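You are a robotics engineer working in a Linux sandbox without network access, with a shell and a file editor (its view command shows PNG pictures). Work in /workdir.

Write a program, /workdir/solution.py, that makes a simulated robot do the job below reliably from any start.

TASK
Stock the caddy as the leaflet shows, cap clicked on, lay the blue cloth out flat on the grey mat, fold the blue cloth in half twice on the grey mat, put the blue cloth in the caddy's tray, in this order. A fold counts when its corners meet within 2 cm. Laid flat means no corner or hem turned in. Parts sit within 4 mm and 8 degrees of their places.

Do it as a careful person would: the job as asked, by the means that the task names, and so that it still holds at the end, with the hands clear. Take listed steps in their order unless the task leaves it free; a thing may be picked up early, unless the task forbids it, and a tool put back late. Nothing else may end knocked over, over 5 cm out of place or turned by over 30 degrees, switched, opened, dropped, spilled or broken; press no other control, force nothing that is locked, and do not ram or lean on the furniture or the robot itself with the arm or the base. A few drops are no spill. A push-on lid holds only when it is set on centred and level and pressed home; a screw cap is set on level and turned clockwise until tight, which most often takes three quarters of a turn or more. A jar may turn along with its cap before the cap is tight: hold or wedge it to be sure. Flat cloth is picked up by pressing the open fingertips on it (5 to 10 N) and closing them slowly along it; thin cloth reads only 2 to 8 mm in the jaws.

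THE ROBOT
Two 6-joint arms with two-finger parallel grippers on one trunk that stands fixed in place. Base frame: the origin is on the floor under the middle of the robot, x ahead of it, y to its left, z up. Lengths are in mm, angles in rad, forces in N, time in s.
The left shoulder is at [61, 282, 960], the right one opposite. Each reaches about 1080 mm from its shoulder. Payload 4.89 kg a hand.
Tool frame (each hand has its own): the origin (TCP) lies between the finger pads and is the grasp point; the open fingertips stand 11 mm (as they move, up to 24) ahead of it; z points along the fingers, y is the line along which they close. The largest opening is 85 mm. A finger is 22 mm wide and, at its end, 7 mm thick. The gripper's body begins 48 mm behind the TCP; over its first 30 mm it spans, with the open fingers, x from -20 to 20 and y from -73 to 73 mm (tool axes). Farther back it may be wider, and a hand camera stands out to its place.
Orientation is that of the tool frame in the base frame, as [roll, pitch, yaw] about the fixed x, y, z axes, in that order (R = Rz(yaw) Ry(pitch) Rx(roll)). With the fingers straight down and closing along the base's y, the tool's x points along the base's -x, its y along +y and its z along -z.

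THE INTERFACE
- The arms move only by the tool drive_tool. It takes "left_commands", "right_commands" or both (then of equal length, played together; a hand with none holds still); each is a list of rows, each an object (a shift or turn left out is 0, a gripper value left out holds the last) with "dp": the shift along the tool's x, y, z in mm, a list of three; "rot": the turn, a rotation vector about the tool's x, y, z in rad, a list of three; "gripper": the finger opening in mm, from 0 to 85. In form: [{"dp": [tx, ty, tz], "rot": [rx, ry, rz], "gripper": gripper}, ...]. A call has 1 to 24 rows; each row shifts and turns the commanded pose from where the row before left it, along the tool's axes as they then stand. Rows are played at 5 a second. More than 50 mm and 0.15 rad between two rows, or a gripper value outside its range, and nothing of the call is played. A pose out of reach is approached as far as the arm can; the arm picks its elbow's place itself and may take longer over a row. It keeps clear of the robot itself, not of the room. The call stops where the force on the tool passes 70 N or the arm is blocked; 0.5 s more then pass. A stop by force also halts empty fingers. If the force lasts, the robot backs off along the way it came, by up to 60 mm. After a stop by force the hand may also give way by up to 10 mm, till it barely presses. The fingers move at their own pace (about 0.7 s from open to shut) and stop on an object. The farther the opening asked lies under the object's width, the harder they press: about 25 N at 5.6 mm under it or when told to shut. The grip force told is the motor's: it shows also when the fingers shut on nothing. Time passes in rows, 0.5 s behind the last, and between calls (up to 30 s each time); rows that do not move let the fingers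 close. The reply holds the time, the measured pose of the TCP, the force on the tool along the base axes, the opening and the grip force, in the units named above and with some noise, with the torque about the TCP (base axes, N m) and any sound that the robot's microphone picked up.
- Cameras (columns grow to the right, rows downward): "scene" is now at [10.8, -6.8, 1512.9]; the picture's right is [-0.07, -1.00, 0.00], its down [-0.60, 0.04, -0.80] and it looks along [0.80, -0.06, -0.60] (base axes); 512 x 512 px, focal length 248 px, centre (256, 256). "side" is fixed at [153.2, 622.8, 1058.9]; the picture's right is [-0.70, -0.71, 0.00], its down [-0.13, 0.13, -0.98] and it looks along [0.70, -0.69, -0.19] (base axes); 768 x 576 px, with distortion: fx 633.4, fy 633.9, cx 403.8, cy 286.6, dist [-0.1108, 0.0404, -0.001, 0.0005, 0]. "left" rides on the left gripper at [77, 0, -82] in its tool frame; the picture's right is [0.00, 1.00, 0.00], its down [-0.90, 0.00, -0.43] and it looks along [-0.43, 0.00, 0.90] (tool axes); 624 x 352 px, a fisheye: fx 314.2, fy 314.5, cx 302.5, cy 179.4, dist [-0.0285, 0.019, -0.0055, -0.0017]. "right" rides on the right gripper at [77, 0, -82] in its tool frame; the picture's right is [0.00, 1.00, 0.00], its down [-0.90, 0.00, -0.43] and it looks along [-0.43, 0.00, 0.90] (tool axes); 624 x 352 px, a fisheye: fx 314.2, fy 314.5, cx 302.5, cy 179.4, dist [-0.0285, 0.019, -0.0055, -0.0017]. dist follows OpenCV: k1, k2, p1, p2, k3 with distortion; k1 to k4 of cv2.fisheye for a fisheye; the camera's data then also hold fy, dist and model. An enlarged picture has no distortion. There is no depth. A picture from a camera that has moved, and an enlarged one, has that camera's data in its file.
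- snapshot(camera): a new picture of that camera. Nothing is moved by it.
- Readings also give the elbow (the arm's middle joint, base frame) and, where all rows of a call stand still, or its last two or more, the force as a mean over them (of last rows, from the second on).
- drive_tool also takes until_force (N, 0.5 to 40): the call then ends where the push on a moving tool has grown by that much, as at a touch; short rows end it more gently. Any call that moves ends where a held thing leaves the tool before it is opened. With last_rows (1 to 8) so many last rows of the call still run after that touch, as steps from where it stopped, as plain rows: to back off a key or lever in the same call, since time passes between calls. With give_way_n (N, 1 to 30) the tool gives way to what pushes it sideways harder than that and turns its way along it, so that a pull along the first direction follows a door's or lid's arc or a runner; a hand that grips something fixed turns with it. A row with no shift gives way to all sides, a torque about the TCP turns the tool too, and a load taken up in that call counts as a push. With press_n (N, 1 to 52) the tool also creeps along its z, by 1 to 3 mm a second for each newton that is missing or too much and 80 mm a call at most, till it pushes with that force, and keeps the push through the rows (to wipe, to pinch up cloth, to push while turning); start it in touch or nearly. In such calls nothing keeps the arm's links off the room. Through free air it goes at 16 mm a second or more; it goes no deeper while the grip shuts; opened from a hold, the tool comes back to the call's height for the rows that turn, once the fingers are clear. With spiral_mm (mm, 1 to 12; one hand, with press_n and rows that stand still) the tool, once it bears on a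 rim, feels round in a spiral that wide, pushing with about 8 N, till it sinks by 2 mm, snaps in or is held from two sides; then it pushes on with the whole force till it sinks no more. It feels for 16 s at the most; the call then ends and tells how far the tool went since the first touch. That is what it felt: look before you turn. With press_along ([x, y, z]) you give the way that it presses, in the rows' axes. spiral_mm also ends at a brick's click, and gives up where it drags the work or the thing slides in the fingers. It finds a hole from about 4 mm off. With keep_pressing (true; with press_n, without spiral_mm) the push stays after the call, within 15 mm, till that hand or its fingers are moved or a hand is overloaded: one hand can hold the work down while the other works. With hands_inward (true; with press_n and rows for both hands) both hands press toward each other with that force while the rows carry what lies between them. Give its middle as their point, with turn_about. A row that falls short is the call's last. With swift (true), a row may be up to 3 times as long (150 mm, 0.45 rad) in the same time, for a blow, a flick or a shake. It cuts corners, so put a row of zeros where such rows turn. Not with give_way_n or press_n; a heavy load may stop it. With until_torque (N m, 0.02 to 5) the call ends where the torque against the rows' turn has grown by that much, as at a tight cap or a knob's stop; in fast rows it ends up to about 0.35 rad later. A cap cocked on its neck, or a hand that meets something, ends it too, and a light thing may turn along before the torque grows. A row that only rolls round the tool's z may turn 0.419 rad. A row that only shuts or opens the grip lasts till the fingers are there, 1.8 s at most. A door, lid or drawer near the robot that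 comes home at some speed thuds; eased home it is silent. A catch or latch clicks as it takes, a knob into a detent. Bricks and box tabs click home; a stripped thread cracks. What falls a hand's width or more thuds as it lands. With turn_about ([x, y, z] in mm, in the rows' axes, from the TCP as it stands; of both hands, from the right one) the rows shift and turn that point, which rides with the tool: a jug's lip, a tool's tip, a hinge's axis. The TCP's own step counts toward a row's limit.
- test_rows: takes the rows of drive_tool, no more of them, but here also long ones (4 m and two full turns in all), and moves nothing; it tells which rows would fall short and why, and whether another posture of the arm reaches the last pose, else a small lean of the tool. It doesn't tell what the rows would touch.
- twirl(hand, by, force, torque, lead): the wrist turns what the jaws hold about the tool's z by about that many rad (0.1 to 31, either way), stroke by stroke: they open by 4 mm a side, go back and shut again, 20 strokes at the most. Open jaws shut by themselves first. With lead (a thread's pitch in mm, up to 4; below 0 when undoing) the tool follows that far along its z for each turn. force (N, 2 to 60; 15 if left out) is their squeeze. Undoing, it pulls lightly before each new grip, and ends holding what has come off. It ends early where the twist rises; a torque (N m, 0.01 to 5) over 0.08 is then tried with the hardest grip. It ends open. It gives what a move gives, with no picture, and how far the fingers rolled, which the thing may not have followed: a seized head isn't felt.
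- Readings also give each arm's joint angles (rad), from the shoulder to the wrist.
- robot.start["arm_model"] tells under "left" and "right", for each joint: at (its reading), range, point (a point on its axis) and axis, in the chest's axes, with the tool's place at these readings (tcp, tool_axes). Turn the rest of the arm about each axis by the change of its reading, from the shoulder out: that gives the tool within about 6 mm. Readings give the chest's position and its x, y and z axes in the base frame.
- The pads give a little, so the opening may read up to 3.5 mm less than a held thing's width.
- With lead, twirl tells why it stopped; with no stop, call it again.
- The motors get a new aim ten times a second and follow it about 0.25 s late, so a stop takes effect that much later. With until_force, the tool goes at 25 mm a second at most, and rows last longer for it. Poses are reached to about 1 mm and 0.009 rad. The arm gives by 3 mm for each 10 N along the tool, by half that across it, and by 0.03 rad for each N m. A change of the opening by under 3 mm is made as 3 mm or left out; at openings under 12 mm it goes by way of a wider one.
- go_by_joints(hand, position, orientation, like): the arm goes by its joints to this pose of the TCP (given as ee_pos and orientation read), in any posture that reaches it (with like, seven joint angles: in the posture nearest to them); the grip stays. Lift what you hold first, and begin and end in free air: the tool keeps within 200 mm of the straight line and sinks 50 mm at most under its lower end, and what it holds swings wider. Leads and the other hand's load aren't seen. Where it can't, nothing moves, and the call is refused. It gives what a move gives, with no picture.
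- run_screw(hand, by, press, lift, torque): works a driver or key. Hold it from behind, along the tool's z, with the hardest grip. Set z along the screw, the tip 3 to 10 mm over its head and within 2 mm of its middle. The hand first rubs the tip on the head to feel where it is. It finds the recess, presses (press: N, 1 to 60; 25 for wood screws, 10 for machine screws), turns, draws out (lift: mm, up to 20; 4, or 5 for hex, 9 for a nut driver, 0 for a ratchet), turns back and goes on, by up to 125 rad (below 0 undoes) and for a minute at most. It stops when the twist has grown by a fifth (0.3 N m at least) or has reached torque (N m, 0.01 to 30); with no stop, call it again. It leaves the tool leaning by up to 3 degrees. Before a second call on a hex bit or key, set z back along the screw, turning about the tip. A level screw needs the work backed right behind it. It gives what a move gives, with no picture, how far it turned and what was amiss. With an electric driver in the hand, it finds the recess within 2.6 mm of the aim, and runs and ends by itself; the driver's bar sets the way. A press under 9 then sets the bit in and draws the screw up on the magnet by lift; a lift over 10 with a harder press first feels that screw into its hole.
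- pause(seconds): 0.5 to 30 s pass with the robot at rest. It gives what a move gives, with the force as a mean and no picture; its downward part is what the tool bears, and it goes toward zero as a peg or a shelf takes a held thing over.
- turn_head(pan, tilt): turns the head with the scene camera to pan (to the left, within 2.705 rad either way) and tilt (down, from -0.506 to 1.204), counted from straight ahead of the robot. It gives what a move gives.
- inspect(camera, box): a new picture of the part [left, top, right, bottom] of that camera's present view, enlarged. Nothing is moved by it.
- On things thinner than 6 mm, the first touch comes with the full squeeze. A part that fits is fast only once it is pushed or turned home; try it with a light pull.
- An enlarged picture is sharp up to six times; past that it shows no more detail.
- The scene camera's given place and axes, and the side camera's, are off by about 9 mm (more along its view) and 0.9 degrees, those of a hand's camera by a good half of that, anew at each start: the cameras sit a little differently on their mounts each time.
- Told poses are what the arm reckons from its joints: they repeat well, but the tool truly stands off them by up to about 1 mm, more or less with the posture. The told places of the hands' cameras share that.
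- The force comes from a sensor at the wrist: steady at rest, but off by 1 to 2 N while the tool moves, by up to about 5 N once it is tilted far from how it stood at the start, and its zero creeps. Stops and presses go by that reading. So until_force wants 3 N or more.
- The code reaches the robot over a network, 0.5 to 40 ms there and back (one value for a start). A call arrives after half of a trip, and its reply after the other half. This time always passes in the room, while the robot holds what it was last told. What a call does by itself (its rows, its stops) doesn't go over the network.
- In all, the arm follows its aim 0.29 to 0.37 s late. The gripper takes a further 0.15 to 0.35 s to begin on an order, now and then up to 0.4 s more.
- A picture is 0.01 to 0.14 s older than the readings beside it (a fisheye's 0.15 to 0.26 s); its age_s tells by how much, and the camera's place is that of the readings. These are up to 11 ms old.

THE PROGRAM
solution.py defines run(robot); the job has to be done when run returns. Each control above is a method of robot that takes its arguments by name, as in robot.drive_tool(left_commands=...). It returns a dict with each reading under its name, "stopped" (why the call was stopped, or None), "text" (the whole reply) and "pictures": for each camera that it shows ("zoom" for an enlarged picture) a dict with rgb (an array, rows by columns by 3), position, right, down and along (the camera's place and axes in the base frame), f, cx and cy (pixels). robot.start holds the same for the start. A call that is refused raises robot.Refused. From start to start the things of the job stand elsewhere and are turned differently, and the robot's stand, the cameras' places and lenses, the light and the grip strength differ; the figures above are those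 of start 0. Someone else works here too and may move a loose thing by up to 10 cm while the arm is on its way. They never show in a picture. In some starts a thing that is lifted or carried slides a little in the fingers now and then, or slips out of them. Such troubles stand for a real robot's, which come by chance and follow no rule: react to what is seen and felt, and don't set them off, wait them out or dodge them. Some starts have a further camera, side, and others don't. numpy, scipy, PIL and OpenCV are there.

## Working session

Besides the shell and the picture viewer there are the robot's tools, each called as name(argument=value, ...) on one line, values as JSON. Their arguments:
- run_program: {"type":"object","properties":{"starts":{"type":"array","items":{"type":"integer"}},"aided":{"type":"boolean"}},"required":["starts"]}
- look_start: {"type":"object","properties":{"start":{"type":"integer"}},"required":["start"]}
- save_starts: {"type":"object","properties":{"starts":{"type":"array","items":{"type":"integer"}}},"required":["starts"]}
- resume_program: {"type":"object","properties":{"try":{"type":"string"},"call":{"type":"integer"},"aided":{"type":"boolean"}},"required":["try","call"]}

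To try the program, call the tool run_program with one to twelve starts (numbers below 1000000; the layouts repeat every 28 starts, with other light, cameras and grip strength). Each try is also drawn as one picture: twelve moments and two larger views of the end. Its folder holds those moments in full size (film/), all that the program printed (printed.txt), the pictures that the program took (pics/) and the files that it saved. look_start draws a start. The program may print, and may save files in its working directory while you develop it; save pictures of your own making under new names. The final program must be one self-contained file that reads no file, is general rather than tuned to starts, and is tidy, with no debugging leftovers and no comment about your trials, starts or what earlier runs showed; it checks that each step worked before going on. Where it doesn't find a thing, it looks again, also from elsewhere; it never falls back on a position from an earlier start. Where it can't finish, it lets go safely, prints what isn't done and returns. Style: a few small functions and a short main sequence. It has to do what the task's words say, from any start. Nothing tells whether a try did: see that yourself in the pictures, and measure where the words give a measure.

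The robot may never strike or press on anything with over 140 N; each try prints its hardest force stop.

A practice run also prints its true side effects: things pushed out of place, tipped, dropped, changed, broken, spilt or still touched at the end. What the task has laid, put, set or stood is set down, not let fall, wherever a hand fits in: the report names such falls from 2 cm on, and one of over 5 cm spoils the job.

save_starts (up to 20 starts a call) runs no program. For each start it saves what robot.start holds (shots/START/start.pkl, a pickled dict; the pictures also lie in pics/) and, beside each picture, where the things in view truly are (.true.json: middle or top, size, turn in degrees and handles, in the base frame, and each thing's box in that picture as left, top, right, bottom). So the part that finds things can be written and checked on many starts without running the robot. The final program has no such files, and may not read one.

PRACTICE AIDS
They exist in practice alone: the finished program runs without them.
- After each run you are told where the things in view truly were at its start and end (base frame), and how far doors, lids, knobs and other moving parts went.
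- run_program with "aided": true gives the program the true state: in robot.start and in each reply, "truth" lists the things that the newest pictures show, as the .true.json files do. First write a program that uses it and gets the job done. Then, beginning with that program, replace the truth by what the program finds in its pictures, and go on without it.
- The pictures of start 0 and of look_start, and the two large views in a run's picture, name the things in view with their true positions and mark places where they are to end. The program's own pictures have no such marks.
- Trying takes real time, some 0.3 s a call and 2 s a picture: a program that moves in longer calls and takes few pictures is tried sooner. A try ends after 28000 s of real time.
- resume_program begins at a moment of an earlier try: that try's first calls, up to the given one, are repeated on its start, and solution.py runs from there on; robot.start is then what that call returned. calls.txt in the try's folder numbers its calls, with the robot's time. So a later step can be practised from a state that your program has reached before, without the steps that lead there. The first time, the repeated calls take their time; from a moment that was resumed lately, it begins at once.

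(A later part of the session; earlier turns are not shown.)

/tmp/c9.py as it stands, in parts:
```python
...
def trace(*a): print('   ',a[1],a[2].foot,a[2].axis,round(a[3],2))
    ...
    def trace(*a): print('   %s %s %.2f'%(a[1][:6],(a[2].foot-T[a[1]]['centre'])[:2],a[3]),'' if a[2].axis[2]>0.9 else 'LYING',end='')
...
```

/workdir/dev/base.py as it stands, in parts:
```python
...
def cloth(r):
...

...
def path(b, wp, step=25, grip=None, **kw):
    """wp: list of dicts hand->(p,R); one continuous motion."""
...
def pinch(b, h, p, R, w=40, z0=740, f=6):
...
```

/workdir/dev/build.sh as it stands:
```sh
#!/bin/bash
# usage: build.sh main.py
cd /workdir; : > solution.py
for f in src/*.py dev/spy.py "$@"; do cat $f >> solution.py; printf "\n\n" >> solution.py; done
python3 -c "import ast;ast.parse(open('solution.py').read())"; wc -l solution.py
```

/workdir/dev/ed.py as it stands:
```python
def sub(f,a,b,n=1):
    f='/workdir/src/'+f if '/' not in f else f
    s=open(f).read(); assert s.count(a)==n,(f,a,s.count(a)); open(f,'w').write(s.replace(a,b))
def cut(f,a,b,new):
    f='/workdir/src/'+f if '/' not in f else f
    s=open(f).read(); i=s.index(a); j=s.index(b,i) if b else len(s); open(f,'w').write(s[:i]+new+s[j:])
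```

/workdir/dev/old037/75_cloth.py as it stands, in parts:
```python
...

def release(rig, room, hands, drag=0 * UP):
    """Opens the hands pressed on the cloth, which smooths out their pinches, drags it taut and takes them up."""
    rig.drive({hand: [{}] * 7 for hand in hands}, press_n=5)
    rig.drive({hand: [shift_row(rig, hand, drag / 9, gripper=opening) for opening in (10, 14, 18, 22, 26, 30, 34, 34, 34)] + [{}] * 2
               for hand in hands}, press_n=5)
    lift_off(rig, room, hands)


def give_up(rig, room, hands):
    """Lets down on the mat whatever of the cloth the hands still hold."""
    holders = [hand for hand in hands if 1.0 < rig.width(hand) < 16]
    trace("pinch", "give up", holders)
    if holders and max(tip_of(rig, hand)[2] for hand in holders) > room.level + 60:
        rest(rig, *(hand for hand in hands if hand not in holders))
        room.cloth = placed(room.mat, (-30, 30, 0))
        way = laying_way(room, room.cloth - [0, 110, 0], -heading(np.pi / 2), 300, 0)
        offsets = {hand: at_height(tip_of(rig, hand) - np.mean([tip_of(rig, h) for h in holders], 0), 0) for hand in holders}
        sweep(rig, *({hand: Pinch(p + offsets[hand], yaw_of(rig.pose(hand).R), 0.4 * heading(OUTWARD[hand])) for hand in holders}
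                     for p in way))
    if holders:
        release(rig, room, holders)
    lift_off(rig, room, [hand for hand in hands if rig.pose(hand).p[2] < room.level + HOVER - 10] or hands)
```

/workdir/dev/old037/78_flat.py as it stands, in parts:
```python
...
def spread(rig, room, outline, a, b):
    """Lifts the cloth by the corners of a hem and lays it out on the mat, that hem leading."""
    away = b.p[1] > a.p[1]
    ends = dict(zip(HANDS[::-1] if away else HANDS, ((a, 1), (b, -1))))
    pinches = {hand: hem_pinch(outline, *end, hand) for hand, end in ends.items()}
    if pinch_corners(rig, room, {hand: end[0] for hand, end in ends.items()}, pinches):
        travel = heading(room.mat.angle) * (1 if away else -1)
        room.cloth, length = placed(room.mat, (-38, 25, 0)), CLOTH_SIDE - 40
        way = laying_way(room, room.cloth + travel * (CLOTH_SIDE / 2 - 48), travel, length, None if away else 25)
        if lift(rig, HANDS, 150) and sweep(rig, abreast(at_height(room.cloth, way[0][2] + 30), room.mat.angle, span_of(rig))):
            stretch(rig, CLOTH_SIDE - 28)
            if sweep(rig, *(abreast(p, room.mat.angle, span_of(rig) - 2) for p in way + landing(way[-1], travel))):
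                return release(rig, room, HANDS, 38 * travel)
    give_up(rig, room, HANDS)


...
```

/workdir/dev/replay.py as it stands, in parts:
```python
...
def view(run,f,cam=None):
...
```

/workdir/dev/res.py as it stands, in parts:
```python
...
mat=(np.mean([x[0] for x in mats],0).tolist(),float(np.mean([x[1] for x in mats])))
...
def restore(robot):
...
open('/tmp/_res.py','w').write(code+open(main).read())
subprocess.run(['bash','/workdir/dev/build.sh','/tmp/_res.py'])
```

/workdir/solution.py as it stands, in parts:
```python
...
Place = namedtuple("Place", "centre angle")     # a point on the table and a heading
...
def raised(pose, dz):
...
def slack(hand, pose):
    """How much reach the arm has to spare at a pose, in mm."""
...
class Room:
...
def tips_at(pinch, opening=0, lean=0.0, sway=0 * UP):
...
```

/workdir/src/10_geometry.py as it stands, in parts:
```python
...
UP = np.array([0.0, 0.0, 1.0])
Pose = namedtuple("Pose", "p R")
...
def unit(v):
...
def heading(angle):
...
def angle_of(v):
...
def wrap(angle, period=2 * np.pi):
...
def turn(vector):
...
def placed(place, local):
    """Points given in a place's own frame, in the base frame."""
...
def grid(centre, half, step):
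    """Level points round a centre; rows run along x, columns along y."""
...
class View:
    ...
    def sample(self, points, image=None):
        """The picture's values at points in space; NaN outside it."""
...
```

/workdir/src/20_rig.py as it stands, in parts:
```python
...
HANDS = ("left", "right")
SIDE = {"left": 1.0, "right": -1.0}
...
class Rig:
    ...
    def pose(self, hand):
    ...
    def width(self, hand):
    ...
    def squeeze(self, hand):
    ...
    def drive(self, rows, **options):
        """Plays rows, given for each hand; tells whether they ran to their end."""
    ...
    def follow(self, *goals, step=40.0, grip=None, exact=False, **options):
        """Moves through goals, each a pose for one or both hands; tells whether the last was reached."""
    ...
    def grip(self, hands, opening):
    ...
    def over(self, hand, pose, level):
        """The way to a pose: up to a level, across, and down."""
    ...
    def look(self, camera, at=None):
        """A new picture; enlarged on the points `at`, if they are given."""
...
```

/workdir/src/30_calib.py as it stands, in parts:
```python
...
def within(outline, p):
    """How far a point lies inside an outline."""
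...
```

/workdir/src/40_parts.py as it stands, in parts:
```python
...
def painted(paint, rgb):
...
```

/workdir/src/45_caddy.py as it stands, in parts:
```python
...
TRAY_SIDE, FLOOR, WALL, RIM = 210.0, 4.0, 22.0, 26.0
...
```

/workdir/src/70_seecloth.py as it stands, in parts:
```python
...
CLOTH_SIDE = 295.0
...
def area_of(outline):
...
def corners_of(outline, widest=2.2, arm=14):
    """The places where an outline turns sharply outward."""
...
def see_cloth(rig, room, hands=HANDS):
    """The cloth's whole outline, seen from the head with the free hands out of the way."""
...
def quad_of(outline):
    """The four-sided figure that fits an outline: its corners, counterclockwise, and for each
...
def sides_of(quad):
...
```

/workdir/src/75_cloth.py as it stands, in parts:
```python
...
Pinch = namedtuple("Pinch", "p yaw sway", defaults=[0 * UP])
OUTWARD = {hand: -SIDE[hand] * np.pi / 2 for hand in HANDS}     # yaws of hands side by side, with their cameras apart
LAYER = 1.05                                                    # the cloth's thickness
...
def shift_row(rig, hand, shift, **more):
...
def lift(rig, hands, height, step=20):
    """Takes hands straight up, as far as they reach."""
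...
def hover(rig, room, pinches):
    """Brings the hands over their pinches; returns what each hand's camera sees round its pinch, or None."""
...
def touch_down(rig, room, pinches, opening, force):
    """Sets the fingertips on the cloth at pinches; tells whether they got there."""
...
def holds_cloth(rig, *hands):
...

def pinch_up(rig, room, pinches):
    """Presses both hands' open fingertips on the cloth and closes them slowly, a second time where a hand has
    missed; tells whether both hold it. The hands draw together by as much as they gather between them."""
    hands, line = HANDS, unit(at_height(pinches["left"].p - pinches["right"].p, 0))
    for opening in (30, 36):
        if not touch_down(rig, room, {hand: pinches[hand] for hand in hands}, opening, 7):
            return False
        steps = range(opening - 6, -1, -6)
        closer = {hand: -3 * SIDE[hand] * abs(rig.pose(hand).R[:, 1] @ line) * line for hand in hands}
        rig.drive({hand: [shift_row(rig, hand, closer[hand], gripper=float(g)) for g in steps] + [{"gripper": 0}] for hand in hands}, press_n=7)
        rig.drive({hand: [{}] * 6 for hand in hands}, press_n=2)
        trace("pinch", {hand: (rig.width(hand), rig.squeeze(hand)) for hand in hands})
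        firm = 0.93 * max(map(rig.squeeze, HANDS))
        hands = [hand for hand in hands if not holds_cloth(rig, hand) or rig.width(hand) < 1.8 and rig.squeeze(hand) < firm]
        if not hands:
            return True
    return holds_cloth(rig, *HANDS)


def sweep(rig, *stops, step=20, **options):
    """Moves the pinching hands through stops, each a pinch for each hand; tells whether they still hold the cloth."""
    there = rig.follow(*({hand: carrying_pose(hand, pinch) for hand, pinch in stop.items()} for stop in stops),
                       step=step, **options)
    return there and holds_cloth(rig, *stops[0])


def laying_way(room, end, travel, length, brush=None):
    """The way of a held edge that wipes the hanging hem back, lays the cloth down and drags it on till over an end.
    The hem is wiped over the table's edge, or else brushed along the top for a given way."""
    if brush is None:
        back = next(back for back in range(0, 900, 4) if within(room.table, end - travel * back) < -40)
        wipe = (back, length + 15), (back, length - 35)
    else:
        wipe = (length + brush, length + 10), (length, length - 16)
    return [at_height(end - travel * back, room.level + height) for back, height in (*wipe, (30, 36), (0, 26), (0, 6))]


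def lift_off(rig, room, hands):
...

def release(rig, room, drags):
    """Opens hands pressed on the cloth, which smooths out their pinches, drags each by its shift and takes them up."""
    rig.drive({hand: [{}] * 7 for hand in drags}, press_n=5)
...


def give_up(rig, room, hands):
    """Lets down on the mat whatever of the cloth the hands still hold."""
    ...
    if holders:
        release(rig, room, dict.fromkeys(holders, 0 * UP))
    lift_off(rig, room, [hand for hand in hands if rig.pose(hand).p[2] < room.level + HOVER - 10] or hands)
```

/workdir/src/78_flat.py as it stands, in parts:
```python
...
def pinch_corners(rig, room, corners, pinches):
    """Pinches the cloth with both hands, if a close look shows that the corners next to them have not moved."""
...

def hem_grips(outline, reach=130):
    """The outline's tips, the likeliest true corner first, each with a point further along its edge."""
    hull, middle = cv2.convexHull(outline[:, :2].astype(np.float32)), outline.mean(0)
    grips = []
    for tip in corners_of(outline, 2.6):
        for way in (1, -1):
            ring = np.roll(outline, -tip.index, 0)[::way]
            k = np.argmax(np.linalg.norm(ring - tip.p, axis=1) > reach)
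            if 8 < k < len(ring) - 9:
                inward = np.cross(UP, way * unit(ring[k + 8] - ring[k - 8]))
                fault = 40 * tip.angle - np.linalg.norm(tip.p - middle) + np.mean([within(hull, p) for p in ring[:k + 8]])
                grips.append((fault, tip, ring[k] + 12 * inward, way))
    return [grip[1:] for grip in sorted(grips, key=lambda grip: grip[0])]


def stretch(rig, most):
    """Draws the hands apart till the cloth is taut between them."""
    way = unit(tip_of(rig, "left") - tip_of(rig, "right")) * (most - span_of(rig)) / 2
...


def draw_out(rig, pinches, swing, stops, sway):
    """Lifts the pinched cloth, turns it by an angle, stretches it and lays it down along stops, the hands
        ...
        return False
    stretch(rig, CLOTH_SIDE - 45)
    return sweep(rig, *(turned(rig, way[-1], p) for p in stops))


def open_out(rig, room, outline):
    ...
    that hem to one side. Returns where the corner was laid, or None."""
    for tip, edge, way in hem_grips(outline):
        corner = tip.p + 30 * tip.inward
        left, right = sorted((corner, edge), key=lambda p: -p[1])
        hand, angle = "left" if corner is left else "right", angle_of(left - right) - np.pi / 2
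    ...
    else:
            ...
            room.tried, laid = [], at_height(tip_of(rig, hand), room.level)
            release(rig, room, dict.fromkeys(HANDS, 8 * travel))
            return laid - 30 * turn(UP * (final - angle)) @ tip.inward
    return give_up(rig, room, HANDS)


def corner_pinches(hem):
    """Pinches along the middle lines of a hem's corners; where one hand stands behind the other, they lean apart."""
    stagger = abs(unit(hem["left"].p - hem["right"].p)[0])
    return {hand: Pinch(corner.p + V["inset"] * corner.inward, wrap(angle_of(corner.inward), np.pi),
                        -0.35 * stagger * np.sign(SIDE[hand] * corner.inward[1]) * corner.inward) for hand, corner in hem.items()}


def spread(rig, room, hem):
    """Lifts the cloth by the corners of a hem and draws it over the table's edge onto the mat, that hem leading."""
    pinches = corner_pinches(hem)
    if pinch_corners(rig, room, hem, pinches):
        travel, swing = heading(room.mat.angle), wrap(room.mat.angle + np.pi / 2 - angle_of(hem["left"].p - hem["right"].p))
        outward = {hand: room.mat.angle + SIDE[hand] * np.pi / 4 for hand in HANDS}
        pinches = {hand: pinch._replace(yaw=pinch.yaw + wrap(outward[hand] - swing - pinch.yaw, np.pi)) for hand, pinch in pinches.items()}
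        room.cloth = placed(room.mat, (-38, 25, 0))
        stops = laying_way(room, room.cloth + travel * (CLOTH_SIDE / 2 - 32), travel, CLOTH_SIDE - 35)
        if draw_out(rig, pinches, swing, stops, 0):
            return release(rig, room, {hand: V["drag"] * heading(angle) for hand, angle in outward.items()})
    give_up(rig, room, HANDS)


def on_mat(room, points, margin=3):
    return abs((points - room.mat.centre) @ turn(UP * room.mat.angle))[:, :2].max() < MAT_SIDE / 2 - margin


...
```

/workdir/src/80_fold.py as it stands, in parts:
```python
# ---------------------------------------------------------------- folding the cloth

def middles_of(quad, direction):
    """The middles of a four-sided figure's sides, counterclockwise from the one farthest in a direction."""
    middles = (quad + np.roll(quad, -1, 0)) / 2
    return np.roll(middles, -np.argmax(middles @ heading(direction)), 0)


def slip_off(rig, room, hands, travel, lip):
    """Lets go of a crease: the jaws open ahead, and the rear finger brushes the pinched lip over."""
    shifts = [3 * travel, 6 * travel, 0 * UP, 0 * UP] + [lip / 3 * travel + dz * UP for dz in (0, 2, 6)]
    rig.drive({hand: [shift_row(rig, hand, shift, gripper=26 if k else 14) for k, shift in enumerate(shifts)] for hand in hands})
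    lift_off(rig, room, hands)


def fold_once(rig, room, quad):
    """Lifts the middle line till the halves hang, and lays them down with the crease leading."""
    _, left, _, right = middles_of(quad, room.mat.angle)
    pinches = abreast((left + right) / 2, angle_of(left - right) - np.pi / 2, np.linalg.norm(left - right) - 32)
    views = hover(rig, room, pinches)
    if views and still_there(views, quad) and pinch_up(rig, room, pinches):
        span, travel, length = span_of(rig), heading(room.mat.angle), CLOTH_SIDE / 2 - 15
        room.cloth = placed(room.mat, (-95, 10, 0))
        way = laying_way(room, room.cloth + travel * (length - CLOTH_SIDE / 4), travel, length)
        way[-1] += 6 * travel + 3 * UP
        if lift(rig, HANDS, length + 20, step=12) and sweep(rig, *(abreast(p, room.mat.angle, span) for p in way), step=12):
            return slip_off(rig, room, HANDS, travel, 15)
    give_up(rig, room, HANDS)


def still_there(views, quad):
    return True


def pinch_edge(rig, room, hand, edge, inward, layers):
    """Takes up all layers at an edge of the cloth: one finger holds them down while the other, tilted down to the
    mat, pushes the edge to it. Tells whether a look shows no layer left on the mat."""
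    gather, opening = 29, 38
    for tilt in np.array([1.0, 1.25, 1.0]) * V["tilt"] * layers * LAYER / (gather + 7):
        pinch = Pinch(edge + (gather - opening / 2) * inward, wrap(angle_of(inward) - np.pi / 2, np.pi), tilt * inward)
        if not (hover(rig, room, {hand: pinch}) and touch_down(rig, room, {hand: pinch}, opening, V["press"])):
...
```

```bash
cd /workdir && mkdir -p dev/old040 && cp src/7*.py src/80_fold.py dev/old040/ && cat > /tmp/e.py <<'EOF'
import sys; sys.path.insert(0,'/workdir/dev')
from ed import *
cut('75_cloth.py','def pinch_up','def sweep','''def pinch_up(rig, room, pinches):
    """Presses both hands' open fingertips on the cloth and closes them slowly, a second time where a hand has
    missed; tells whether both hold it."""
    hands = HANDS
    for opening in (30, 36):
        if not touch_down(rig, room, {hand: pinches[hand] for hand in hands}, opening, 7):
            return False
        rig.drive({hand: [{"gripper": float(g)} for g in (*range(opening - 6, 4, -6), 0, 0)] for hand in hands}, press_n=7)
        rig.drive({hand: [{}] * 6 for hand in hands}, press_n=2)
        trace("pinch", {hand: (rig.width(hand), rig.squeeze(hand)) for hand in hands})
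        firm = 0.93 * max(map(rig.squeeze, HANDS))
        hands = [hand for hand in hands if not holds_cloth(rig, hand) or rig.width(hand) < 1.8 and rig.squeeze(hand) < firm]
        if not hands:
            return True
    return holds_cloth(rig, *HANDS)


''')
sub('75_cloth.py','''    The hem is wiped over the table's edge, or else brushed along the top for a given way."""''','''    The hem is wiped over the table's edge, or else brushed along the top for a given way. The edge comes down
    backward, so that the flap outside the jaws is brushed outward."""''')
sub('75_cloth.py','(30, 36), (0, 26), (0, 6))]','(30, 36), (0, 26), (1, 18), (14, 4))]')
cut('75_cloth.py','def release','def give_up','''def release(rig, room, hands, drag=0 * UP):
    """Opens the hands pressed on the cloth, which smooths out their pinches, drags it taut and takes them up."""
    rig.drive({hand: [{}] * 7 for hand in hands}, press_n=5)
    rig.drive({hand: [shift_row(rig, hand, drag / 9, gripper=opening) for opening in (10, 14, 18, 22, 26, 30, 34, 34, 34)] + [{}] * 2
               for hand in hands}, press_n=5)
    lift_off(rig, room, hands)


''')
sub('75_cloth.py','release(rig, room, dict.fromkeys(holders, 0 * UP))','release(rig, room, holders)')
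cut('78_flat.py','def hem_grips','def stretch','''def hem_grips(outline, reach=130):
    """The outline's tips, the likeliest true corner first, each with two points just inside the edge that runs
    from it: one next to it and one further on."""
    hull, middle = cv2.convexHull(outline[:, :2].astype(np.float32)), outline.mean(0)
    grips = []
    for tip in corners_of(outline, 2.6):
        for way in (1, -1):
            ring = np.roll(outline, -tip.index, 0)[::way]
            far = np.argmax(np.linalg.norm(ring - tip.p, axis=1) > reach)
            if 8 < far < len(ring) - 9:
                points = [ring[k] + V["in"] * np.cross(UP, way * unit(ring[k + 8] - ring[k - 8])) for k in (11, far)]
                fault = 40 * tip.angle - np.linalg.norm(tip.p - middle) + np.mean([within(hull, p) for p in ring[:far + 8]])
                grips.append((fault, tip, *points, way))
    return [grip[1:] for grip in sorted(grips, key=lambda grip: grip[0])]


''')
sub('78_flat.py','stretch(rig, CLOTH_SIDE - 45)','stretch(rig, CLOTH_SIDE - 28)')
sub('78_flat.py','''    for tip, edge, way in hem_grips(outline):
        corner = tip.p + 30 * tip.inward
''','''    for tip, corner, edge, way in hem_grips(outline, V["reach"]):
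''')
sub('78_flat.py','''            release(rig, room, dict.fromkeys(HANDS, 8 * travel))
            return laid - 30 * turn(UP * (final - angle)) @ tip.inward''','''            release(rig, room, HANDS, 22 * travel)
            return laid + 22 * travel + turn(UP * (final - angle)) @ (tip.p - corner)''')
cut('78_flat.py','def corner_pinches','def on_mat','''def corner_pinches(hem):
    """Pinches next to a hem's corners, their ridges along it; where one hand stands behind the other, both lean ahead."""
    along = unit(hem["left"].p - hem["right"].p)
    yaws = {hand: OUTWARD[hand] + wrap(angle_of(along) - np.pi / 2) for hand in HANDS}
    return {hand: Pinch(corner.p - 18 * SIDE[hand] * along + V["inset"] * np.cross(UP, along),
                        yaws[hand] if abs(yaws[hand]) < 2.3 else wrap(yaws[hand] + np.pi), V["lean"] * along[0] * along)
            for hand, corner in hem.items()}


def spread(rig, room, hem):
    """Lifts the cloth by the corners of a hem and draws it over the table's edge onto the mat, that hem leading."""
    pinches = corner_pinches(hem)
    if pinch_corners(rig, room, hem, pinches):
        travel, swing = heading(room.mat.angle), wrap(room.mat.angle + np.pi / 2 - angle_of(hem["left"].p - hem["right"].p))
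        room.cloth = placed(room.mat, (-42, 25, 0))
        if draw_out(rig, pinches, swing, laying_way(room, room.cloth + travel * (CLOTH_SIDE / 2 - 48), travel, CLOTH_SIDE - 40), 0):
            return release(rig, room, HANDS, 38 * travel)
    give_up(rig, room, HANDS)


''')
open('/workdir/src/80_fold.py','w').write('''# ---------------------------------------------------------------- folding the cloth

GATHER, WIDE = 29, 38                           # how much of an edge is pinched up, and the opening for it


def corners_from(quad, direction):
    """A four-sided figure's corners, counterclockwise, the first two on the side farthest in a direction."""
    return np.roll(quad, -np.argmax((quad + np.roll(quad, -1, 0)) @ heading(direction)), 0)


def edge_in(view, edge, inward):
    """Where a close view shows the cloth's edge next to a point; None if it is not there."""
    points = edge + UP * 2 + grid(0 * UP, (20, 8), 0.5) @ turn(UP * angle_of(inward)).T
    blue = np.mean(painted("blue", view.sample(points)) > 0.5, 1)
    trace("pinch edge", edge[:2], 20 - 40 * blue.mean())
    return edge + inward * (20 - 40 * blue.mean()) if blue[0] < 0.5 < blue[-1] else None


def pinch_edges(rig, room, pinches, inward, tilt):
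    """Takes up the cloth's edge at pinches: one finger holds it down while the other, tilted down to the mat,
    pushes the edge to it. Returns where the edge was, or None if it isn't held."""
    views = hover(rig, room, pinches) or {}
    edges = {hand: edge_in(view, pinches[hand].p, inward) for hand, view in views.items()}
    if not edges or any(edge is None for edge in edges.values()):
        return None
    hands = list(pinches)
    for factor in (1.0, 1.4):
        places = {hand: Pinch(edges[hand] + (GATHER - WIDE / 2) * inward, pinches[hand].yaw, pinches[hand].sway + factor * tilt * inward)
                  for hand in hands}
        if not touch_down(rig, room, places, WIDE, V["press"]):
            break
        rig.drive({hand: [row for opening in np.linspace(WIDE, 0, 8)[1:-1]
                          for row in ({"gripper": float(opening)}, shift_row(rig, hand, inward * WIDE / 14))] for hand in hands}, press_n=V["press"])
        rig.drive({hand: [{"gripper": 0}] + [{}] * 5 for hand in hands}, press_n=2)
        trace("pinch", {hand: (rig.width(hand), rig.squeeze(hand)) for hand in hands})
        hands = [hand for hand in hands if not holds_cloth(rig, hand)]
        if not hands:
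            return edges
    return None


def left_on_mat(rig, hand, edge, inward):
    """Whether a layer still lies where an edge was taken up."""
    bare = edge + 8 * inward + grid(0 * UP, (4, 14), 1.5) @ turn(UP * angle_of(inward)).T
    share = np.mean(painted("blue", rig.look(hand).sample(bare)) > 0.5)
    trace("pinch left", share)
    return share > 0.5


def turn_over(rig, room, quad, direction, holds, layers):
    """Turns the half of the cloth that lies in a direction over like a page; holds tell where each hand takes
    its edge, counted from the right as seen from the cloth."""
    a, b, c, d = corners_from(quad, direction)
    travel = unit(c + d - a - b)
    angle = angle_of(travel)
    starts = {hand: a + share * (b - a) for hand, share in holds.items()}
    yaws = {hand: OUTWARD[hand] + wrap(angle - np.pi) if len(holds) > 1 else angle - np.pi / 2 for hand in holds}
    pinches = {hand: Pinch(starts[hand], yaws[hand], V["foldlean"] * (len(holds) - 1) * heading(yaws[hand])) for hand in holds}

    def arc(t):
        return {hand: Pinch((1 - t) * (starts[hand] + 27 * travel) + t * (d + share * (c - d) - V["short"][layers] * travel) + UP * (100 * np.sin(np.pi * t) + 7 * t),
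                            yaws[hand], pinches[hand].sway * (1 - t) - 0.5 * t * travel) for hand, share in holds.items()}
    for factor in (1.0, 1.25, 1.0):
        edges = pinch_edges(rig, room, pinches, travel, factor * layers * LAYER / (GATHER + 7))
        if edges is None or not sweep(rig, arc(0.1), arc(0.2), step=10, exact=True):
            break
        if not any(left_on_mat(rig, hand, edge, travel) for hand, edge in edges.items()):
            room.cloth = (c + d) / 2 - 50 * travel
            if not sweep(rig, *map(arc, np.linspace(0.3, 1, 8)), step=13):
                break
            rig.grip(holds, 16)
            rig.follow(*({hand: Pose(rig.pose(hand).p + ahead * travel + up * UP, rig.pose(hand).R) for hand in holds}
                         for ahead, up in ((25, 10), (40, 50))), step=8)
            return lift_off(rig, room, list(holds))
        sweep(rig, arc(0.1), arc(0.01), step=10)
        release(rig, room, list(holds), -14 * travel)
    give_up(rig, room, list(holds))


def fold_once(rig, room, quad):
    turn_over(rig, room, quad, room.mat.angle, {"right": V["share"], "left": 1 - V["share"]}, 1)


def fold_again(rig, room, quad):
    turn_over(rig, room, quad, room.mat.angle - np.pi / 2, {"left": 0.5}, 2)


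def folded_to(rig, room, length, width):
    """The cloth's corners if it lies on the mat as a neat rectangle of this size, else None."""
    outline = see_cloth(rig, room)
    quad, strays = quad_of(outline)
    sides = np.sort(sides_of(quad))
    trace("gaps", area_of(outline) / length / width, sides_of(quad), strays)
    neat = abs(sides - [width, width, length, length]).max() < 24 and strays.max() < 20
    return quad if neat and on_mat(room, quad) else None


def slip_off(rig, room, hands, travel, lip):
    """Lets go of a crease: the jaws open ahead, and the rear finger brushes the pinched lip over."""
    shifts = [3 * travel, 6 * travel, 0 * UP, 0 * UP] + [lip / 3 * travel + dz * UP for dz in (0, 2, 6)]
    rig.drive({hand: [shift_row(rig, hand, shift, gripper=26 if k else 14) for k, shift in enumerate(shifts)] for hand in hands})
    lift_off(rig, room, hands)


def put_in_tray(rig, room, quad):
    """Draws the packet by its crease over the tray's wall, so that its loose hems always trail."""
    a, b, c, d = corners_from(quad, room.mat.angle - np.pi / 2)
    inward = unit(c + d - a - b)
    if pinch_edges(rig, room, {"right": Pinch((a + b) / 2, angle_of(inward) - np.pi / 2)}, inward, 4 * LAYER / (GATHER + 7)):
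        way = [Pinch(placed(room.caddy, (-5, y, z)), room.caddy.angle) for y, z in ((170, 55), (60, 60), (-20, 40), (-52, FLOOR + 9))]
        if lift(rig, ["right"], 35, step=10) and sweep(rig, *({"right": pinch} for pinch in way), step=10):
            room.cloth = room.caddy.centre
            return slip_off(rig, room, ["right"], heading(room.caddy.angle - np.pi / 2), 14)
    give_up(rig, room, ["right"])
''')
EOF
python3 /tmp/e.py; cat /tmp/g1.py
cat > /tmp/g1.py <<'EOF'
V = {"rounds": 6, "press": 11, "inset": 24, "lean": 0.3, "in": 12, "reach": 130, "foldlean": 0.25, "share": 0.23, "short": {1: 25, 2: 25}}
def run(robot):
    rig, room = restore(robot)
    quad, _ = quad_of(see_cloth(rig, room))
    fold_once(rig, room, quad)
    quad = folded_to(rig, room, CLOTH_SIDE, CLOTH_SIDE / 2)
    if quad is None: return
    fold_again(rig, room, quad)
    quad = folded_to(rig, room, CLOTH_SIDE / 2, CLOTH_SIDE / 2)
EOF
python3 dev/res.py 040_start12 /tmp/g1.py
```

```text
V = {"rounds": 4, "press": 11, "tilt": 1.0, "inset": 30, "drag": 20}
def cloth_job(rig, room):
    fold_once(rig, room, lay_flat(rig, room))
    quad = folded_to(rig, room, CLOTH_SIDE, CLOTH_SIDE / 2)
    if quad is None: return
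    fold_again(rig, room, quad)
    quad = folded_to(rig, room, CLOTH_SIDE / 2, CLOTH_SIDE / 2)
    if quad is None: return
    put_in_tray(rig, room, quad)
    outline = see_cloth(rig, room); quad, strays = quad_of(outline)
    trace("tray", sides_of(quad), strays)
    print("done", rig.reading["time_s"])
def run(robot):
    rig, room = restore(robot)
    room.cloth = room.mat.centre + [-50, 300, 0]
    V["rounds"] = 3
    try: cloth_job(rig, room)
    except Trouble as e: print(e)
1641 solution.py
```

resume_program(try="040_start12", call=125, aided=true)

```text
start 12: the program ran to its end; ended at 260 s after 9 calls; force stops 0; side effects: none; picture: runs/041_start12/film.png
truly, at the start (base frame, mm): screen cleaner middle [1013.0, 310.0, 786.0], turned -97.0 degrees; dust blower middle [940.0, 214.0, 796.0], turned -97.0 degrees; lens brush middle [869.0, 226.0, 787.0], turned -82.0 degrees; swab tube middle [901.0, 284.0, 781.0], turned -70.0 degrees; sprayer cap middle [840.0, 173.0, 753.0], turned -73.0 degrees; blue cloth middle [756.0, 256.0, 757.0], its own corners [[801.0, 354.0, 741.0], [755.0, 279.0, 741.0], [644.0, 172.0, 741.0], [820.0, 243.0, 741.0]], 21% lying open; grey mat top [825.0, -50.0, 740.0], turned -90.0 degrees; caddy's tray top [775.0, -372.0, 744.0], turned -90.0 degrees
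truly, at the end (base frame, mm): screen cleaner middle [1013.0, 310.0, 786.0], turned -97.0 degrees; dust blower middle [940.0, 214.0, 796.0], turned -97.0 degrees; lens brush middle [869.0, 226.0, 787.0], turned -82.0 degrees; swab tube middle [901.0, 284.0, 781.0], turned -70.0 degrees; sprayer cap middle [840.0, 173.0, 753.0], turned -73.0 degrees; blue cloth middle [798.0, -24.0, 741.0], its own corners [[660.0, 135.0, 741.0], [645.0, -159.0, 748.0], [937.0, -180.0, 745.0], [950.0, 113.0, 741.0]], 98% lying open; grey mat top [825.0, -50.0, 740.0], turned -90.0 degrees; caddy's tray top [775.0, -372.0, 744.0], turned -90.0 degrees; screen care caddy middle [800.0, -372.0, 753.0], turned -90.0 degrees
```

```bash
cd /workdir && cut -c1-200 runs/041_start12/log.txt | tail -22; cat runs/041_start12/printed.txt | tail
```

```text
## table [4.34182, -4.31732, 10.15112, -0.0057, 0.00031, 0.01127] [-3.4604, 4.74186, 2.56506, -0.0082, 0.00099, -5e-05] [0.41473, 1.64978, 12.40011, -0.00053, -0.00849, -0.00507]
## gains {'scene': [0.989, 1.0, 0.999], 'left': [1.004, 1.0, 0.986], 'right': [1.025, 1.0, 1.016]}
## calib ([825.12 -51.45 740.86], -0.002)
## caddy ([ 776.61 -374.45  740.84], 0.000)
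1 None inspe camera=scene box=[201, 232, 315, 303]
## pinch give up []
2 257.4 drive right=3 left=3 l[598.4, 479.7, 1142.8] F[-0.3, 0.4, -0.6] w34.5 g0.2 r[599.5, -480.1, 1144.9] F[0.2, 0.2, 0.0] w33.5 g0.0
3 258.3 drive right=1 left=1 l[598.4, 480.1, 1148.0] F[0.0, 0.1, -0.8] w34.5 g0.0 r[599.8, -480.1, 1149.9] F[0.0, 0.2, 0.3] w33.5 g0.0
4 259.3 drive left=2 l[599.5, 480.0, 1099.9] F[-0.3, 0.3, 0.3] w34.5 g0.1
5 260.4 drive right=2 r[600.5, -479.4, 1100.2] F[-0.1, 0.3, 0.5] w33.5 g0.0
6 None inspe camera=scene box=[194, 234, 311, 308]
## gaps 1.988 [296.46 296.87 290.47 293.42] [6.26 3.5  3.   2.18]
```

```bash
cd /workdir && cat > /tmp/t.py <<'EOF'
import sys; sys.path.insert(0,'/workdir')
from solution import *
for hand,ys in (("left",(30,50,70,90)),("right",(-80,-100,-120))):
  for y in ys:
    row=[]
    for x in (905,915,925,935,945,955):
        ok=[l for l in np.arange(0,0.9,0.05) if slack(hand,raised(tips_at(Pinch(np.array([x,y,740.]),OUTWARD[hand],l*heading(OUTWARD[hand])),38),70))>3]
        row.append(round(ok[0],2) if ok else None)
    print(hand,y,row)
EOF
python3 /tmp/t.py; grep -h "T blue" runs/040_start*/log.txt | awk 'NR%1==0' | python3 -c "
import sys,numpy as np
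for l in sys.stdin:
    T=eval(l[l.index('[['):])
    if T[2]>0.96 and T[3]<755: 
        c=np.array(T[1]); print(np.sort(c[:,0]).astype(int), np.sort(c[:,1]).astype(int))
" | uniq | awk 'NR%6==0' | head -20
```

```text
left 30 [np.float64(0.3), np.float64(0.4), np.float64(0.5), np.float64(0.65), np.float64(0.8), None]
left 50 [np.float64(0.25), np.float64(0.35), np.float64(0.45), np.float64(0.55), np.float64(0.75), None]
left 70 [np.float64(0.15), np.float64(0.25), np.float64(0.4), np.float64(0.5), np.float64(0.65), np.float64(0.85)]
left 90 [np.float64(0.1), np.float64(0.2), np.float64(0.3), np.float64(0.45), np.float64(0.6), np.float64(0.8)]
right -80 [np.float64(0.15), np.float64(0.25), np.float64(0.35), np.float64(0.45), np.float64(0.6), np.float64(0.8)]
right -100 [np.float64(0.05), np.float64(0.15), np.float64(0.25), np.float64(0.4), np.float64(0.55), np.float64(0.75)]
right -120 [np.float64(0.0), np.float64(0.1), np.float64(0.2), np.float64(0.35), np.float64(0.5), np.float64(0.65)]
[650 657 938 947] [-192 -170   99  119]
[645 669 937 949] [-187 -166   98  130]
[646 661 938 947] [-177 -165  112  135]
[649 651 939 944] [-175 -165  119  125]
[640 649 936 936] [-173 -166  119  125]
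```

```bash
cd /workdir && sed -i 's/"foldlean": 0.25/"foldlean": 0.35/' /tmp/g1.py && python3 dev/res.py 040_start12 /tmp/g1.py
```

```text
1641 solution.py
```

resume_program(try="040_start12", call=125, aided=true)

```text
start 12: the program ran to its end; ended at 261 s after 9 calls; force stops 0; side effects: none; picture: runs/042_start12/film.png
truly, at the start (base frame, mm): screen cleaner middle [1013.0, 310.0, 786.0], turned -97.0 degrees; dust blower middle [940.0, 214.0, 796.0], turned -97.0 degrees; lens brush middle [869.0, 226.0, 787.0], turned -82.0 degrees; swab tube middle [901.0, 284.0, 781.0], turned -70.0 degrees; sprayer cap middle [840.0, 173.0, 753.0], turned -73.0 degrees; blue cloth middle [756.0, 256.0, 757.0], its own corners [[801.0, 354.0, 741.0], [755.0, 279.0, 741.0], [644.0, 172.0, 741.0], [820.0, 243.0, 741.0]], 21% lying open; grey mat top [825.0, -50.0, 740.0], turned -90.0 degrees; caddy's tray top [775.0, -372.0, 744.0], turned -90.0 degrees
truly, at the end (base frame, mm): screen cleaner middle [1013.0, 310.0, 786.0], turned -97.0 degrees; dust blower middle [940.0, 214.0, 796.0], turned -97.0 degrees; lens brush middle [869.0, 226.0, 787.0], turned -82.0 degrees; swab tube middle [901.0, 284.0, 781.0], turned -70.0 degrees; sprayer cap middle [840.0, 173.0, 753.0], turned -73.0 degrees; blue cloth middle [798.0, -24.0, 741.0], its own corners [[660.0, 135.0, 741.0], [645.0, -159.0, 748.0], [937.0, -180.0, 745.0], [950.0, 113.0, 741.0]], 98% lying open; grey mat top [825.0, -50.0, 740.0], turned -90.0 degrees; caddy's tray top [775.0, -372.0, 744.0], turned -90.0 degrees; screen care caddy middle [800.0, -372.0, 753.0], turned -90.0 degrees
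```

```bash
cd /workdir && python3 dev/cl.py 042_start12; python3 dev/pics.py 042_start12 3
```

```text
== 042_start12
1 pinch give up [] 
6 gaps 1.988 [296.79 296.85 290.35 293.32] [6.88 3.51 2.78 1.64] 
```

View /tmp/a.png

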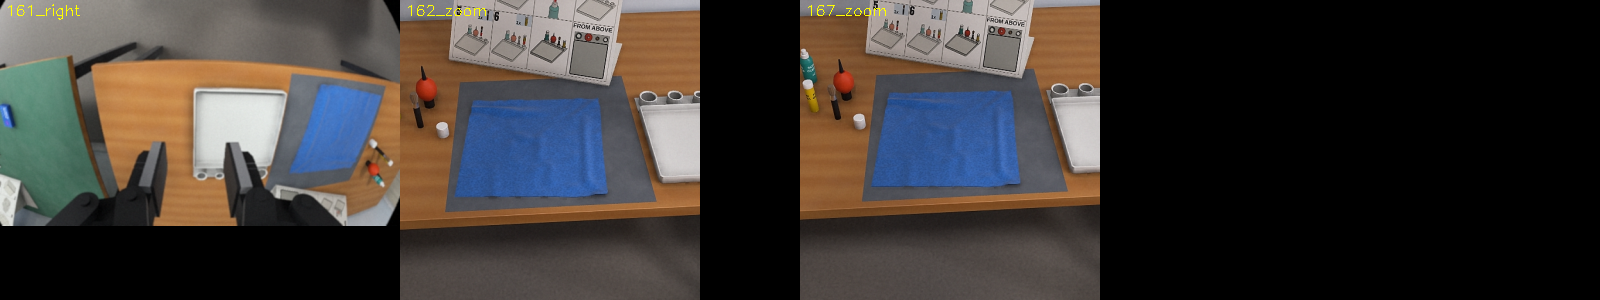

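```bash
cd /workdir && cat > /tmp/e.py <<'EOF'
import sys; sys.path.insert(0,'/workdir/dev')
from ed import *
sub('80_fold.py','''    views = hover(rig, room, pinches) or {}
''','''    inset = (GATHER - WIDE / 2) * inward
    views = hover(rig, room, {hand: pinch._replace(p=pinch.p + inset) for hand, pinch in pinches.items()}) or {}
''')
sub('80_fold.py','edges[hand] + (GATHER - WIDE / 2) * inward,','edges[hand] + inset,')
EOF
python3 /tmp/e.py; python3 dev/res.py 040_start12 /tmp/g1.py
```

```text
1642 solution.py
```

resume_program(try="040_start12", call=125, aided=true)

```text
start 12: the program ran to its end; ended at 260 s after 9 calls; force stops 0; side effects: none; picture: runs/043_start12/film.png
truly, at the start (base frame, mm): screen cleaner middle [1013.0, 310.0, 786.0], turned -97.0 degrees; dust blower middle [940.0, 214.0, 796.0], turned -97.0 degrees; lens brush middle [869.0, 226.0, 787.0], turned -82.0 degrees; swab tube middle [901.0, 284.0, 781.0], turned -70.0 degrees; sprayer cap middle [840.0, 173.0, 753.0], turned -73.0 degrees; blue cloth middle [756.0, 256.0, 757.0], its own corners [[801.0, 354.0, 741.0], [755.0, 279.0, 741.0], [644.0, 172.0, 741.0], [820.0, 243.0, 741.0]], 21% lying open; grey mat top [825.0, -50.0, 740.0], turned -90.0 degrees; caddy's tray top [775.0, -372.0, 744.0], turned -90.0 degrees
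truly, at the end (base frame, mm): screen cleaner middle [1013.0, 310.0, 786.0], turned -97.0 degrees; dust blower middle [940.0, 214.0, 796.0], turned -97.0 degrees; lens brush middle [869.0, 226.0, 787.0], turned -82.0 degrees; swab tube middle [901.0, 284.0, 781.0], turned -70.0 degrees; sprayer cap middle [840.0, 173.0, 753.0], turned -73.0 degrees; blue cloth middle [798.0, -24.0, 741.0], its own corners [[660.0, 135.0, 741.0], [645.0, -159.0, 748.0], [937.0, -180.0, 745.0], [950.0, 113.0, 741.0]], 98% lying open; grey mat top [825.0, -50.0, 740.0], turned -90.0 degrees; caddy's tray top [775.0, -372.0, 744.0], turned -90.0 degrees; screen care caddy middle [800.0, -372.0, 753.0], turned -90.0 degrees
```

```bash
cd /workdir && python3 dev/cl.py 043_start12; python3 dev/pics.py 043_start12 3
```

```text
== 043_start12
1 pinch give up [] 
6 gaps 1.987 [296.77 296.8  290.2  293.47] [6.7  3.81 2.71 1.45] 
```

View /tmp/a.png

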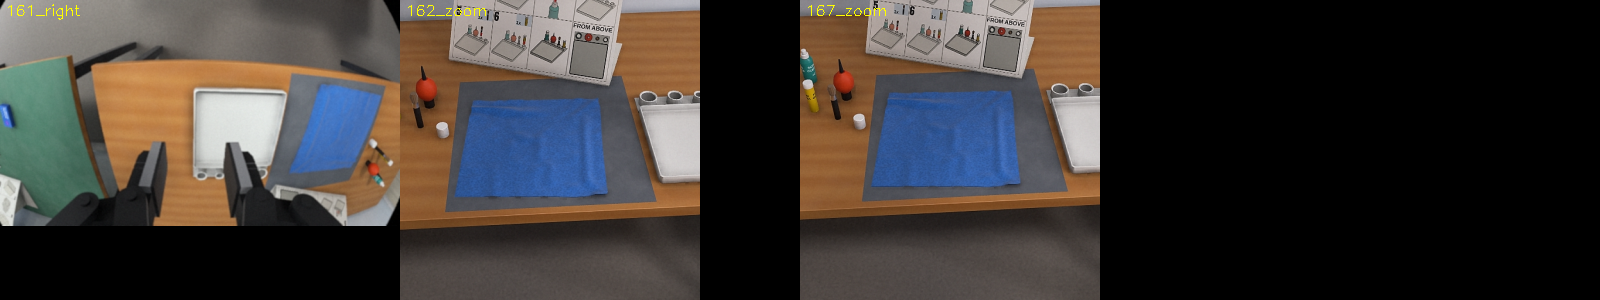

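```bash
cd /workdir && cat > /tmp/t.py <<'EOF'
import sys; sys.path.insert(0,'/workdir')
from solution import *
room=Room(Place(np.array([825.12,-51.45,740.86]),0.),None); room.caddy=Place(np.array([776.61,-374.45,740.84]),0.)
quad=np.array([[660.0, 135.0, 741.0], [645.0, -159.0, 741.0], [939.0, -180.0, 741.0], [952.0, 113.0, 741.0]])
a,b,c,d=corners_from(quad,0); print(a,b)
travel=unit(c+d-a-b); angle=angle_of(travel)
for hand,s in (("right",.23),("left",.77)):
    yaw=OUTWARD[hand]+wrap(angle-np.pi)
    p=a+s*(b-a)+10*travel
    print(hand,p,yaw,[round(slack(hand,raised(tips_at(Pinch(p,yaw,0.35*heading(yaw)),30,l),70))) for l in (0,.1,.2,.3,.4,-.3)])
EOF
python3 /tmp/t.py
```

```text
[ 939. -180.  741.] [952. 113. 741.]
right [ 932.02 -111.88  741.  ] 1.4975487650136738 [14, 22, 30, 37, 42, -16]
left [939.04  46.34 741.  ] -1.6440438885761193 [-24, -18, -12, -7, -3, -47]
```

```bash
cd /workdir && grep -vE "^      T" runs/040_start12/log.txt | awk '$1>=125 && $1<=137' | cut -c1-210; sed -n 130,135p runs/040_start12/calls.txt | cut -c1-150
cat > /tmp/g2.py <<'EOF'
V = {}
def show(rig, tag):
    r = rig.reading
    print(tag, *[f"{h[0]} tilt {np.round(rig.pose(h).R[2, :2], 4)} z {r[h+'_ee_pos'][2]} F {r[h+'_wrist_force']} T {r[h+'_torque']}" for h in HANDS], sep="  ")
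def run(robot):
    rig, room = restore(robot)
    np.set_printoptions(precision=4)
    show(rig, "start")
    for k in range(2):
        rig.drive({h: [{}] * 4 for h in HANDS}); show(rig, "air")
    print([k for k in rig.reading if k not in ("text", "pictures", "truth")])
    rig.drive({h: [{}] * 9 for h in HANDS}, press_n=7); show(rig, "press")
    rig.drive({h: [{}] * 4 for h in HANDS}, press_n=7); show(rig, "press")
    for a in (0.005, 0.005, 0.01, -0.025, -0.005, -0.01):
        rig.drive({h: [{"rot": [a, 0, 0]}] + [{}] * 5 for h in HANDS}, press_n=7); show(rig, f"rot {a}")
EOF
python3 dev/res.py 040_start12 /tmp/g2.py
```

```text
125 None inspe camera=scene box=[194, 235, 312, 310]
126 259.8 drive left=16 right=16 l[802.2, 108.1, 833.4] F[-0.3, 0.3, -0.4] w70.5 g0.1 r[790.8, -155.4, 833.4] F[0.0, 0.2, -0.1] w70.9 g0.1
127 260.6 drive left=1 right=1 l[802.2, 108.1, 833.6] F[-0.3, 0.2, -0.7] w70.5 g0.0 r[790.7, -155.5, 833.5] F[-0.2, -0.2, 0.1] w70.9 g0.1
128 None inspe camera=left box=[209, 66, 403, 236]
129 None inspe camera=right box=[199, 67, 403, 245]
130 262.3 drive left=4 right=4 l[803.0, 108.0, 808.5] F[-0.1, 0.7, -0.3] w30.4 g0.1 r[789.6, -155.2, 809.1] F[0.1, 0.0, 0.2] w30.8 g0.1
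131 263.5 drive left=3 right=3 l[803.7, 107.0, 809.6] F[0.0, 0.5, -0.4] w30.4 g0.1 r[790.6, -155.4, 809.0] F[-0.1, 0.3, 0.4] w30.8 g0.0
132 265.0 drive left=4 right=4 l[802.9, 108.0, 769.5] F[-0.6, 0.4, -0.3] w30.4 g0.0 r[790.2, -155.0, 769.4] F[0.0, 0.2, 0.5] w30.8 g0.1
133 267.4 drive left=9 right=9 press_n=7 l[803.3, 107.9, 763.9] F[-2.0, 1.1, 7.7] w30.8 g1.3 r[790.6, -154.6, 765.8] F[0.6, -0.1, 5.8] w30.4 g0.6
134 276.3 drive left=6 right=6 press_n=7 l[803.6, 108.1, 764.7] F[0.1, 0.8, 8.1] w2.0 g19.8 r[790.6, -154.6, 766.2] F[-0.1, 0.3, 6.7] w2.3 g19.8
135 278.2 drive left=6 right=6 press_n=2 l[802.9, 107.8, 765.0] F[0.6, -0.2, 2.0] w2.0 g19.6 r[789.8, -154.5, 766.3] F[0.5, 0.4, 2.7] w2.3 g20.1
136 281.4 drive left=13 right=13 l[802.7, 108.2, 915.5] F[-0.5, 0.0, -0.5] w2.0 g20.0 r[789.2, -155.3, 917.2] F[0.0, 0.4, -0.2] w2.3 g19.5
137 287.0 drive left=24 right=24 l[529.3, 89.2, 903.7] F[-0.3, 0.3, -0.2] w2.0 g19.3 r[529.1, -172.1, 902.8] F[-0.2, 0.3, 0.2] w2.3 g19.9
130 262.3 s drive_tool
131 263.5 s drive_tool
132 265.0 s drive_tool
133 267.4 s drive_tool
134 276.3 s drive_tool
135 278.2 s drive_tool
1648 solution.py
```

resume_program(try="040_start12", call=132, aided=true)

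```text
start 12: the program ran to its end; ended at 283 s after 13 calls; force stops 0; side effects: cc cloth is still touched; picture: runs/044_start12/film.png
truly, at the start (base frame, mm): screen cleaner middle [1013.0, 310.0, 786.0], turned -97.0 degrees; dust blower middle [940.0, 214.0, 796.0], turned -97.0 degrees; lens brush middle [869.0, 226.0, 787.0], turned -82.0 degrees; swab tube middle [901.0, 284.0, 781.0], turned -70.0 degrees; sprayer cap middle [840.0, 173.0, 753.0], turned -73.0 degrees; blue cloth middle [756.0, 256.0, 757.0], its own corners [[801.0, 354.0, 741.0], [755.0, 279.0, 741.0], [644.0, 172.0, 741.0], [820.0, 243.0, 741.0]], 21% lying open; grey mat top [825.0, -50.0, 740.0], turned -90.0 degrees; caddy's tray top [775.0, -372.0, 744.0], turned -90.0 degrees
truly, at the end (base frame, mm): screen cleaner middle [1013.0, 310.0, 786.0], turned -97.0 degrees; dust blower middle [940.0, 214.0, 796.0], turned -97.0 degrees; lens brush middle [869.0, 226.0, 787.0], turned -82.0 degrees; swab tube middle [901.0, 284.0, 781.0], turned -70.0 degrees; sprayer cap middle [840.0, 173.0, 753.0], turned -73.0 degrees; blue cloth middle [799.0, -24.0, 741.0], its own corners [[661.0, 135.0, 741.0], [646.0, -159.0, 748.0], [937.0, -180.0, 745.0], [950.0, 113.0, 741.0]], 98% lying open; grey mat top [825.0, -50.0, 740.0], turned -90.0 degrees; caddy's tray top [775.0, -372.0, 744.0], turned -90.0 degrees; screen care caddy middle [800.0, -372.0, 753.0], turned -90.0 degrees; leaflet middle [1142.0, -46.0, 873.0], turned -109.0 degrees
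start  l tilt [ 0.007  -0.0056] z 769.5 F [-0.6, 0.4, -0.3] T [-0.06, -0.07, 0.0]  r tilt [0.002  0.0016] z 769.4 F [0.0, 0.2, 0.5] T [-0.02, -0.03, 0.01]
air  l tilt [ 0.007  -0.0056] z 769.7 F [-0.2, 0.4, -0.3] T [-0.06, -0.03, 0.0]  r tilt [0.002  0.0016] z 769.6 F [-0.1, 0.3, 0.6] T [-0.03, -0.05, 0.02]
air  l tilt [ 0.007  -0.0056] z 769.7 F [-0.6, 0.1, -0.3] T [-0.02, -0.09, 0.01]  r tilt [0.002  0.0016] z 769.6 F [0.0, 0.2, 0.5] T [-0.02, -0.04, 0.02]
['stopped', 'time_s', 'left_ee_pos', 'left_orientation', 'left_wrist_force', 'left_mean force', 'left_torque', 'left_gripper_width', 'left_grasp_force', 'left_joint angles', 'left_elbow', 'right_ee_pos', 'right_orientation', 'right_wrist_force', 'right_mean force', 'right_torque', 'right_gripper_width', 'right_grasp_force', 'right_joint angles', 'right_elbow', "left joints allow a turn about the tool's z of", "right joints allow a turn about the tool's z of", 'chest position', 'chest axes', 'head pan, tilt']
press  l tilt [ 0.007  -0.0036] z 764.2 F [-1.4, 0.9, 5.9] T [-0.06, 0.02, 0.01]  r tilt [ 0.002  -0.0076] z 765.8 F [0.6, -0.2, 7.0] T [-0.05, 0.03, 0.03]
press  l tilt [ 0.007  -0.0036] z 764.2 F [-1.6, 1.1, 5.9] T [-0.08, 0.0, 0.02]  r tilt [ 0.002  -0.0076] z 765.8 F [0.4, -0.1, 7.4] T [-0.06, -0.03, 0.03]
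rot 0.005  l tilt [ 0.007  -0.0036] z 764.1 F [-1.8, 0.8, 7.6] T [-0.02, 0.02, 0.02]  r tilt [ 0.002  -0.0076] z 765.8 F [1.4, -0.1, 5.7] T [-0.03, 0.02, 0.03]
rot 0.005  l tilt [ 0.009  -0.0086] z 764.2 F [-1.5, 1.3, 7.0] T [-0.09, -0.06, 0.01]  r tilt [ 0.002  -0.0106] z 765.8 F [1.0, 0.2, 6.1] T [-0.05, 0.02, 0.03]
rot 0.01  l tilt [ 0.009  -0.0106] z 764.3 F [-0.6, 1.3, 6.6] T [-0.1, -0.11, 0.01]  r tilt [ 0.002  -0.0196] z 765.9 F [0.7, 0.4, 6.3] T [-0.05, 0.07, 0.01]
rot -0.025  l tilt [0.009  0.0006] z 764.3 F [-1.0, 0.9, 7.3] T [-0.09, 0.0, 0.0]  r tilt [ 0.002  -0.0016] z 765.8 F [0.7, -0.3, 7.1] T [-0.07, 0.0, 0.01]
rot -0.005  l tilt [0.002  0.0066] z 764.4 F [-1.7, 1.6, 7.3] T [-0.06, 0.12, 0.02]  r tilt [0.002  0.0006] z 765.8 F [0.9, 0.0, 7.2] T [-0.11, -0.03, 0.01]
rot -0.01  l tilt [0.002  0.0136] z 764.5 F [-2.2, 1.3, 7.1] T [-0.04, 0.11, 0.01]  r tilt [0.004  0.0086] z 765.9 F [0.9, -0.2, 7.1] T [-0.08, -0.1, 0.01]
```

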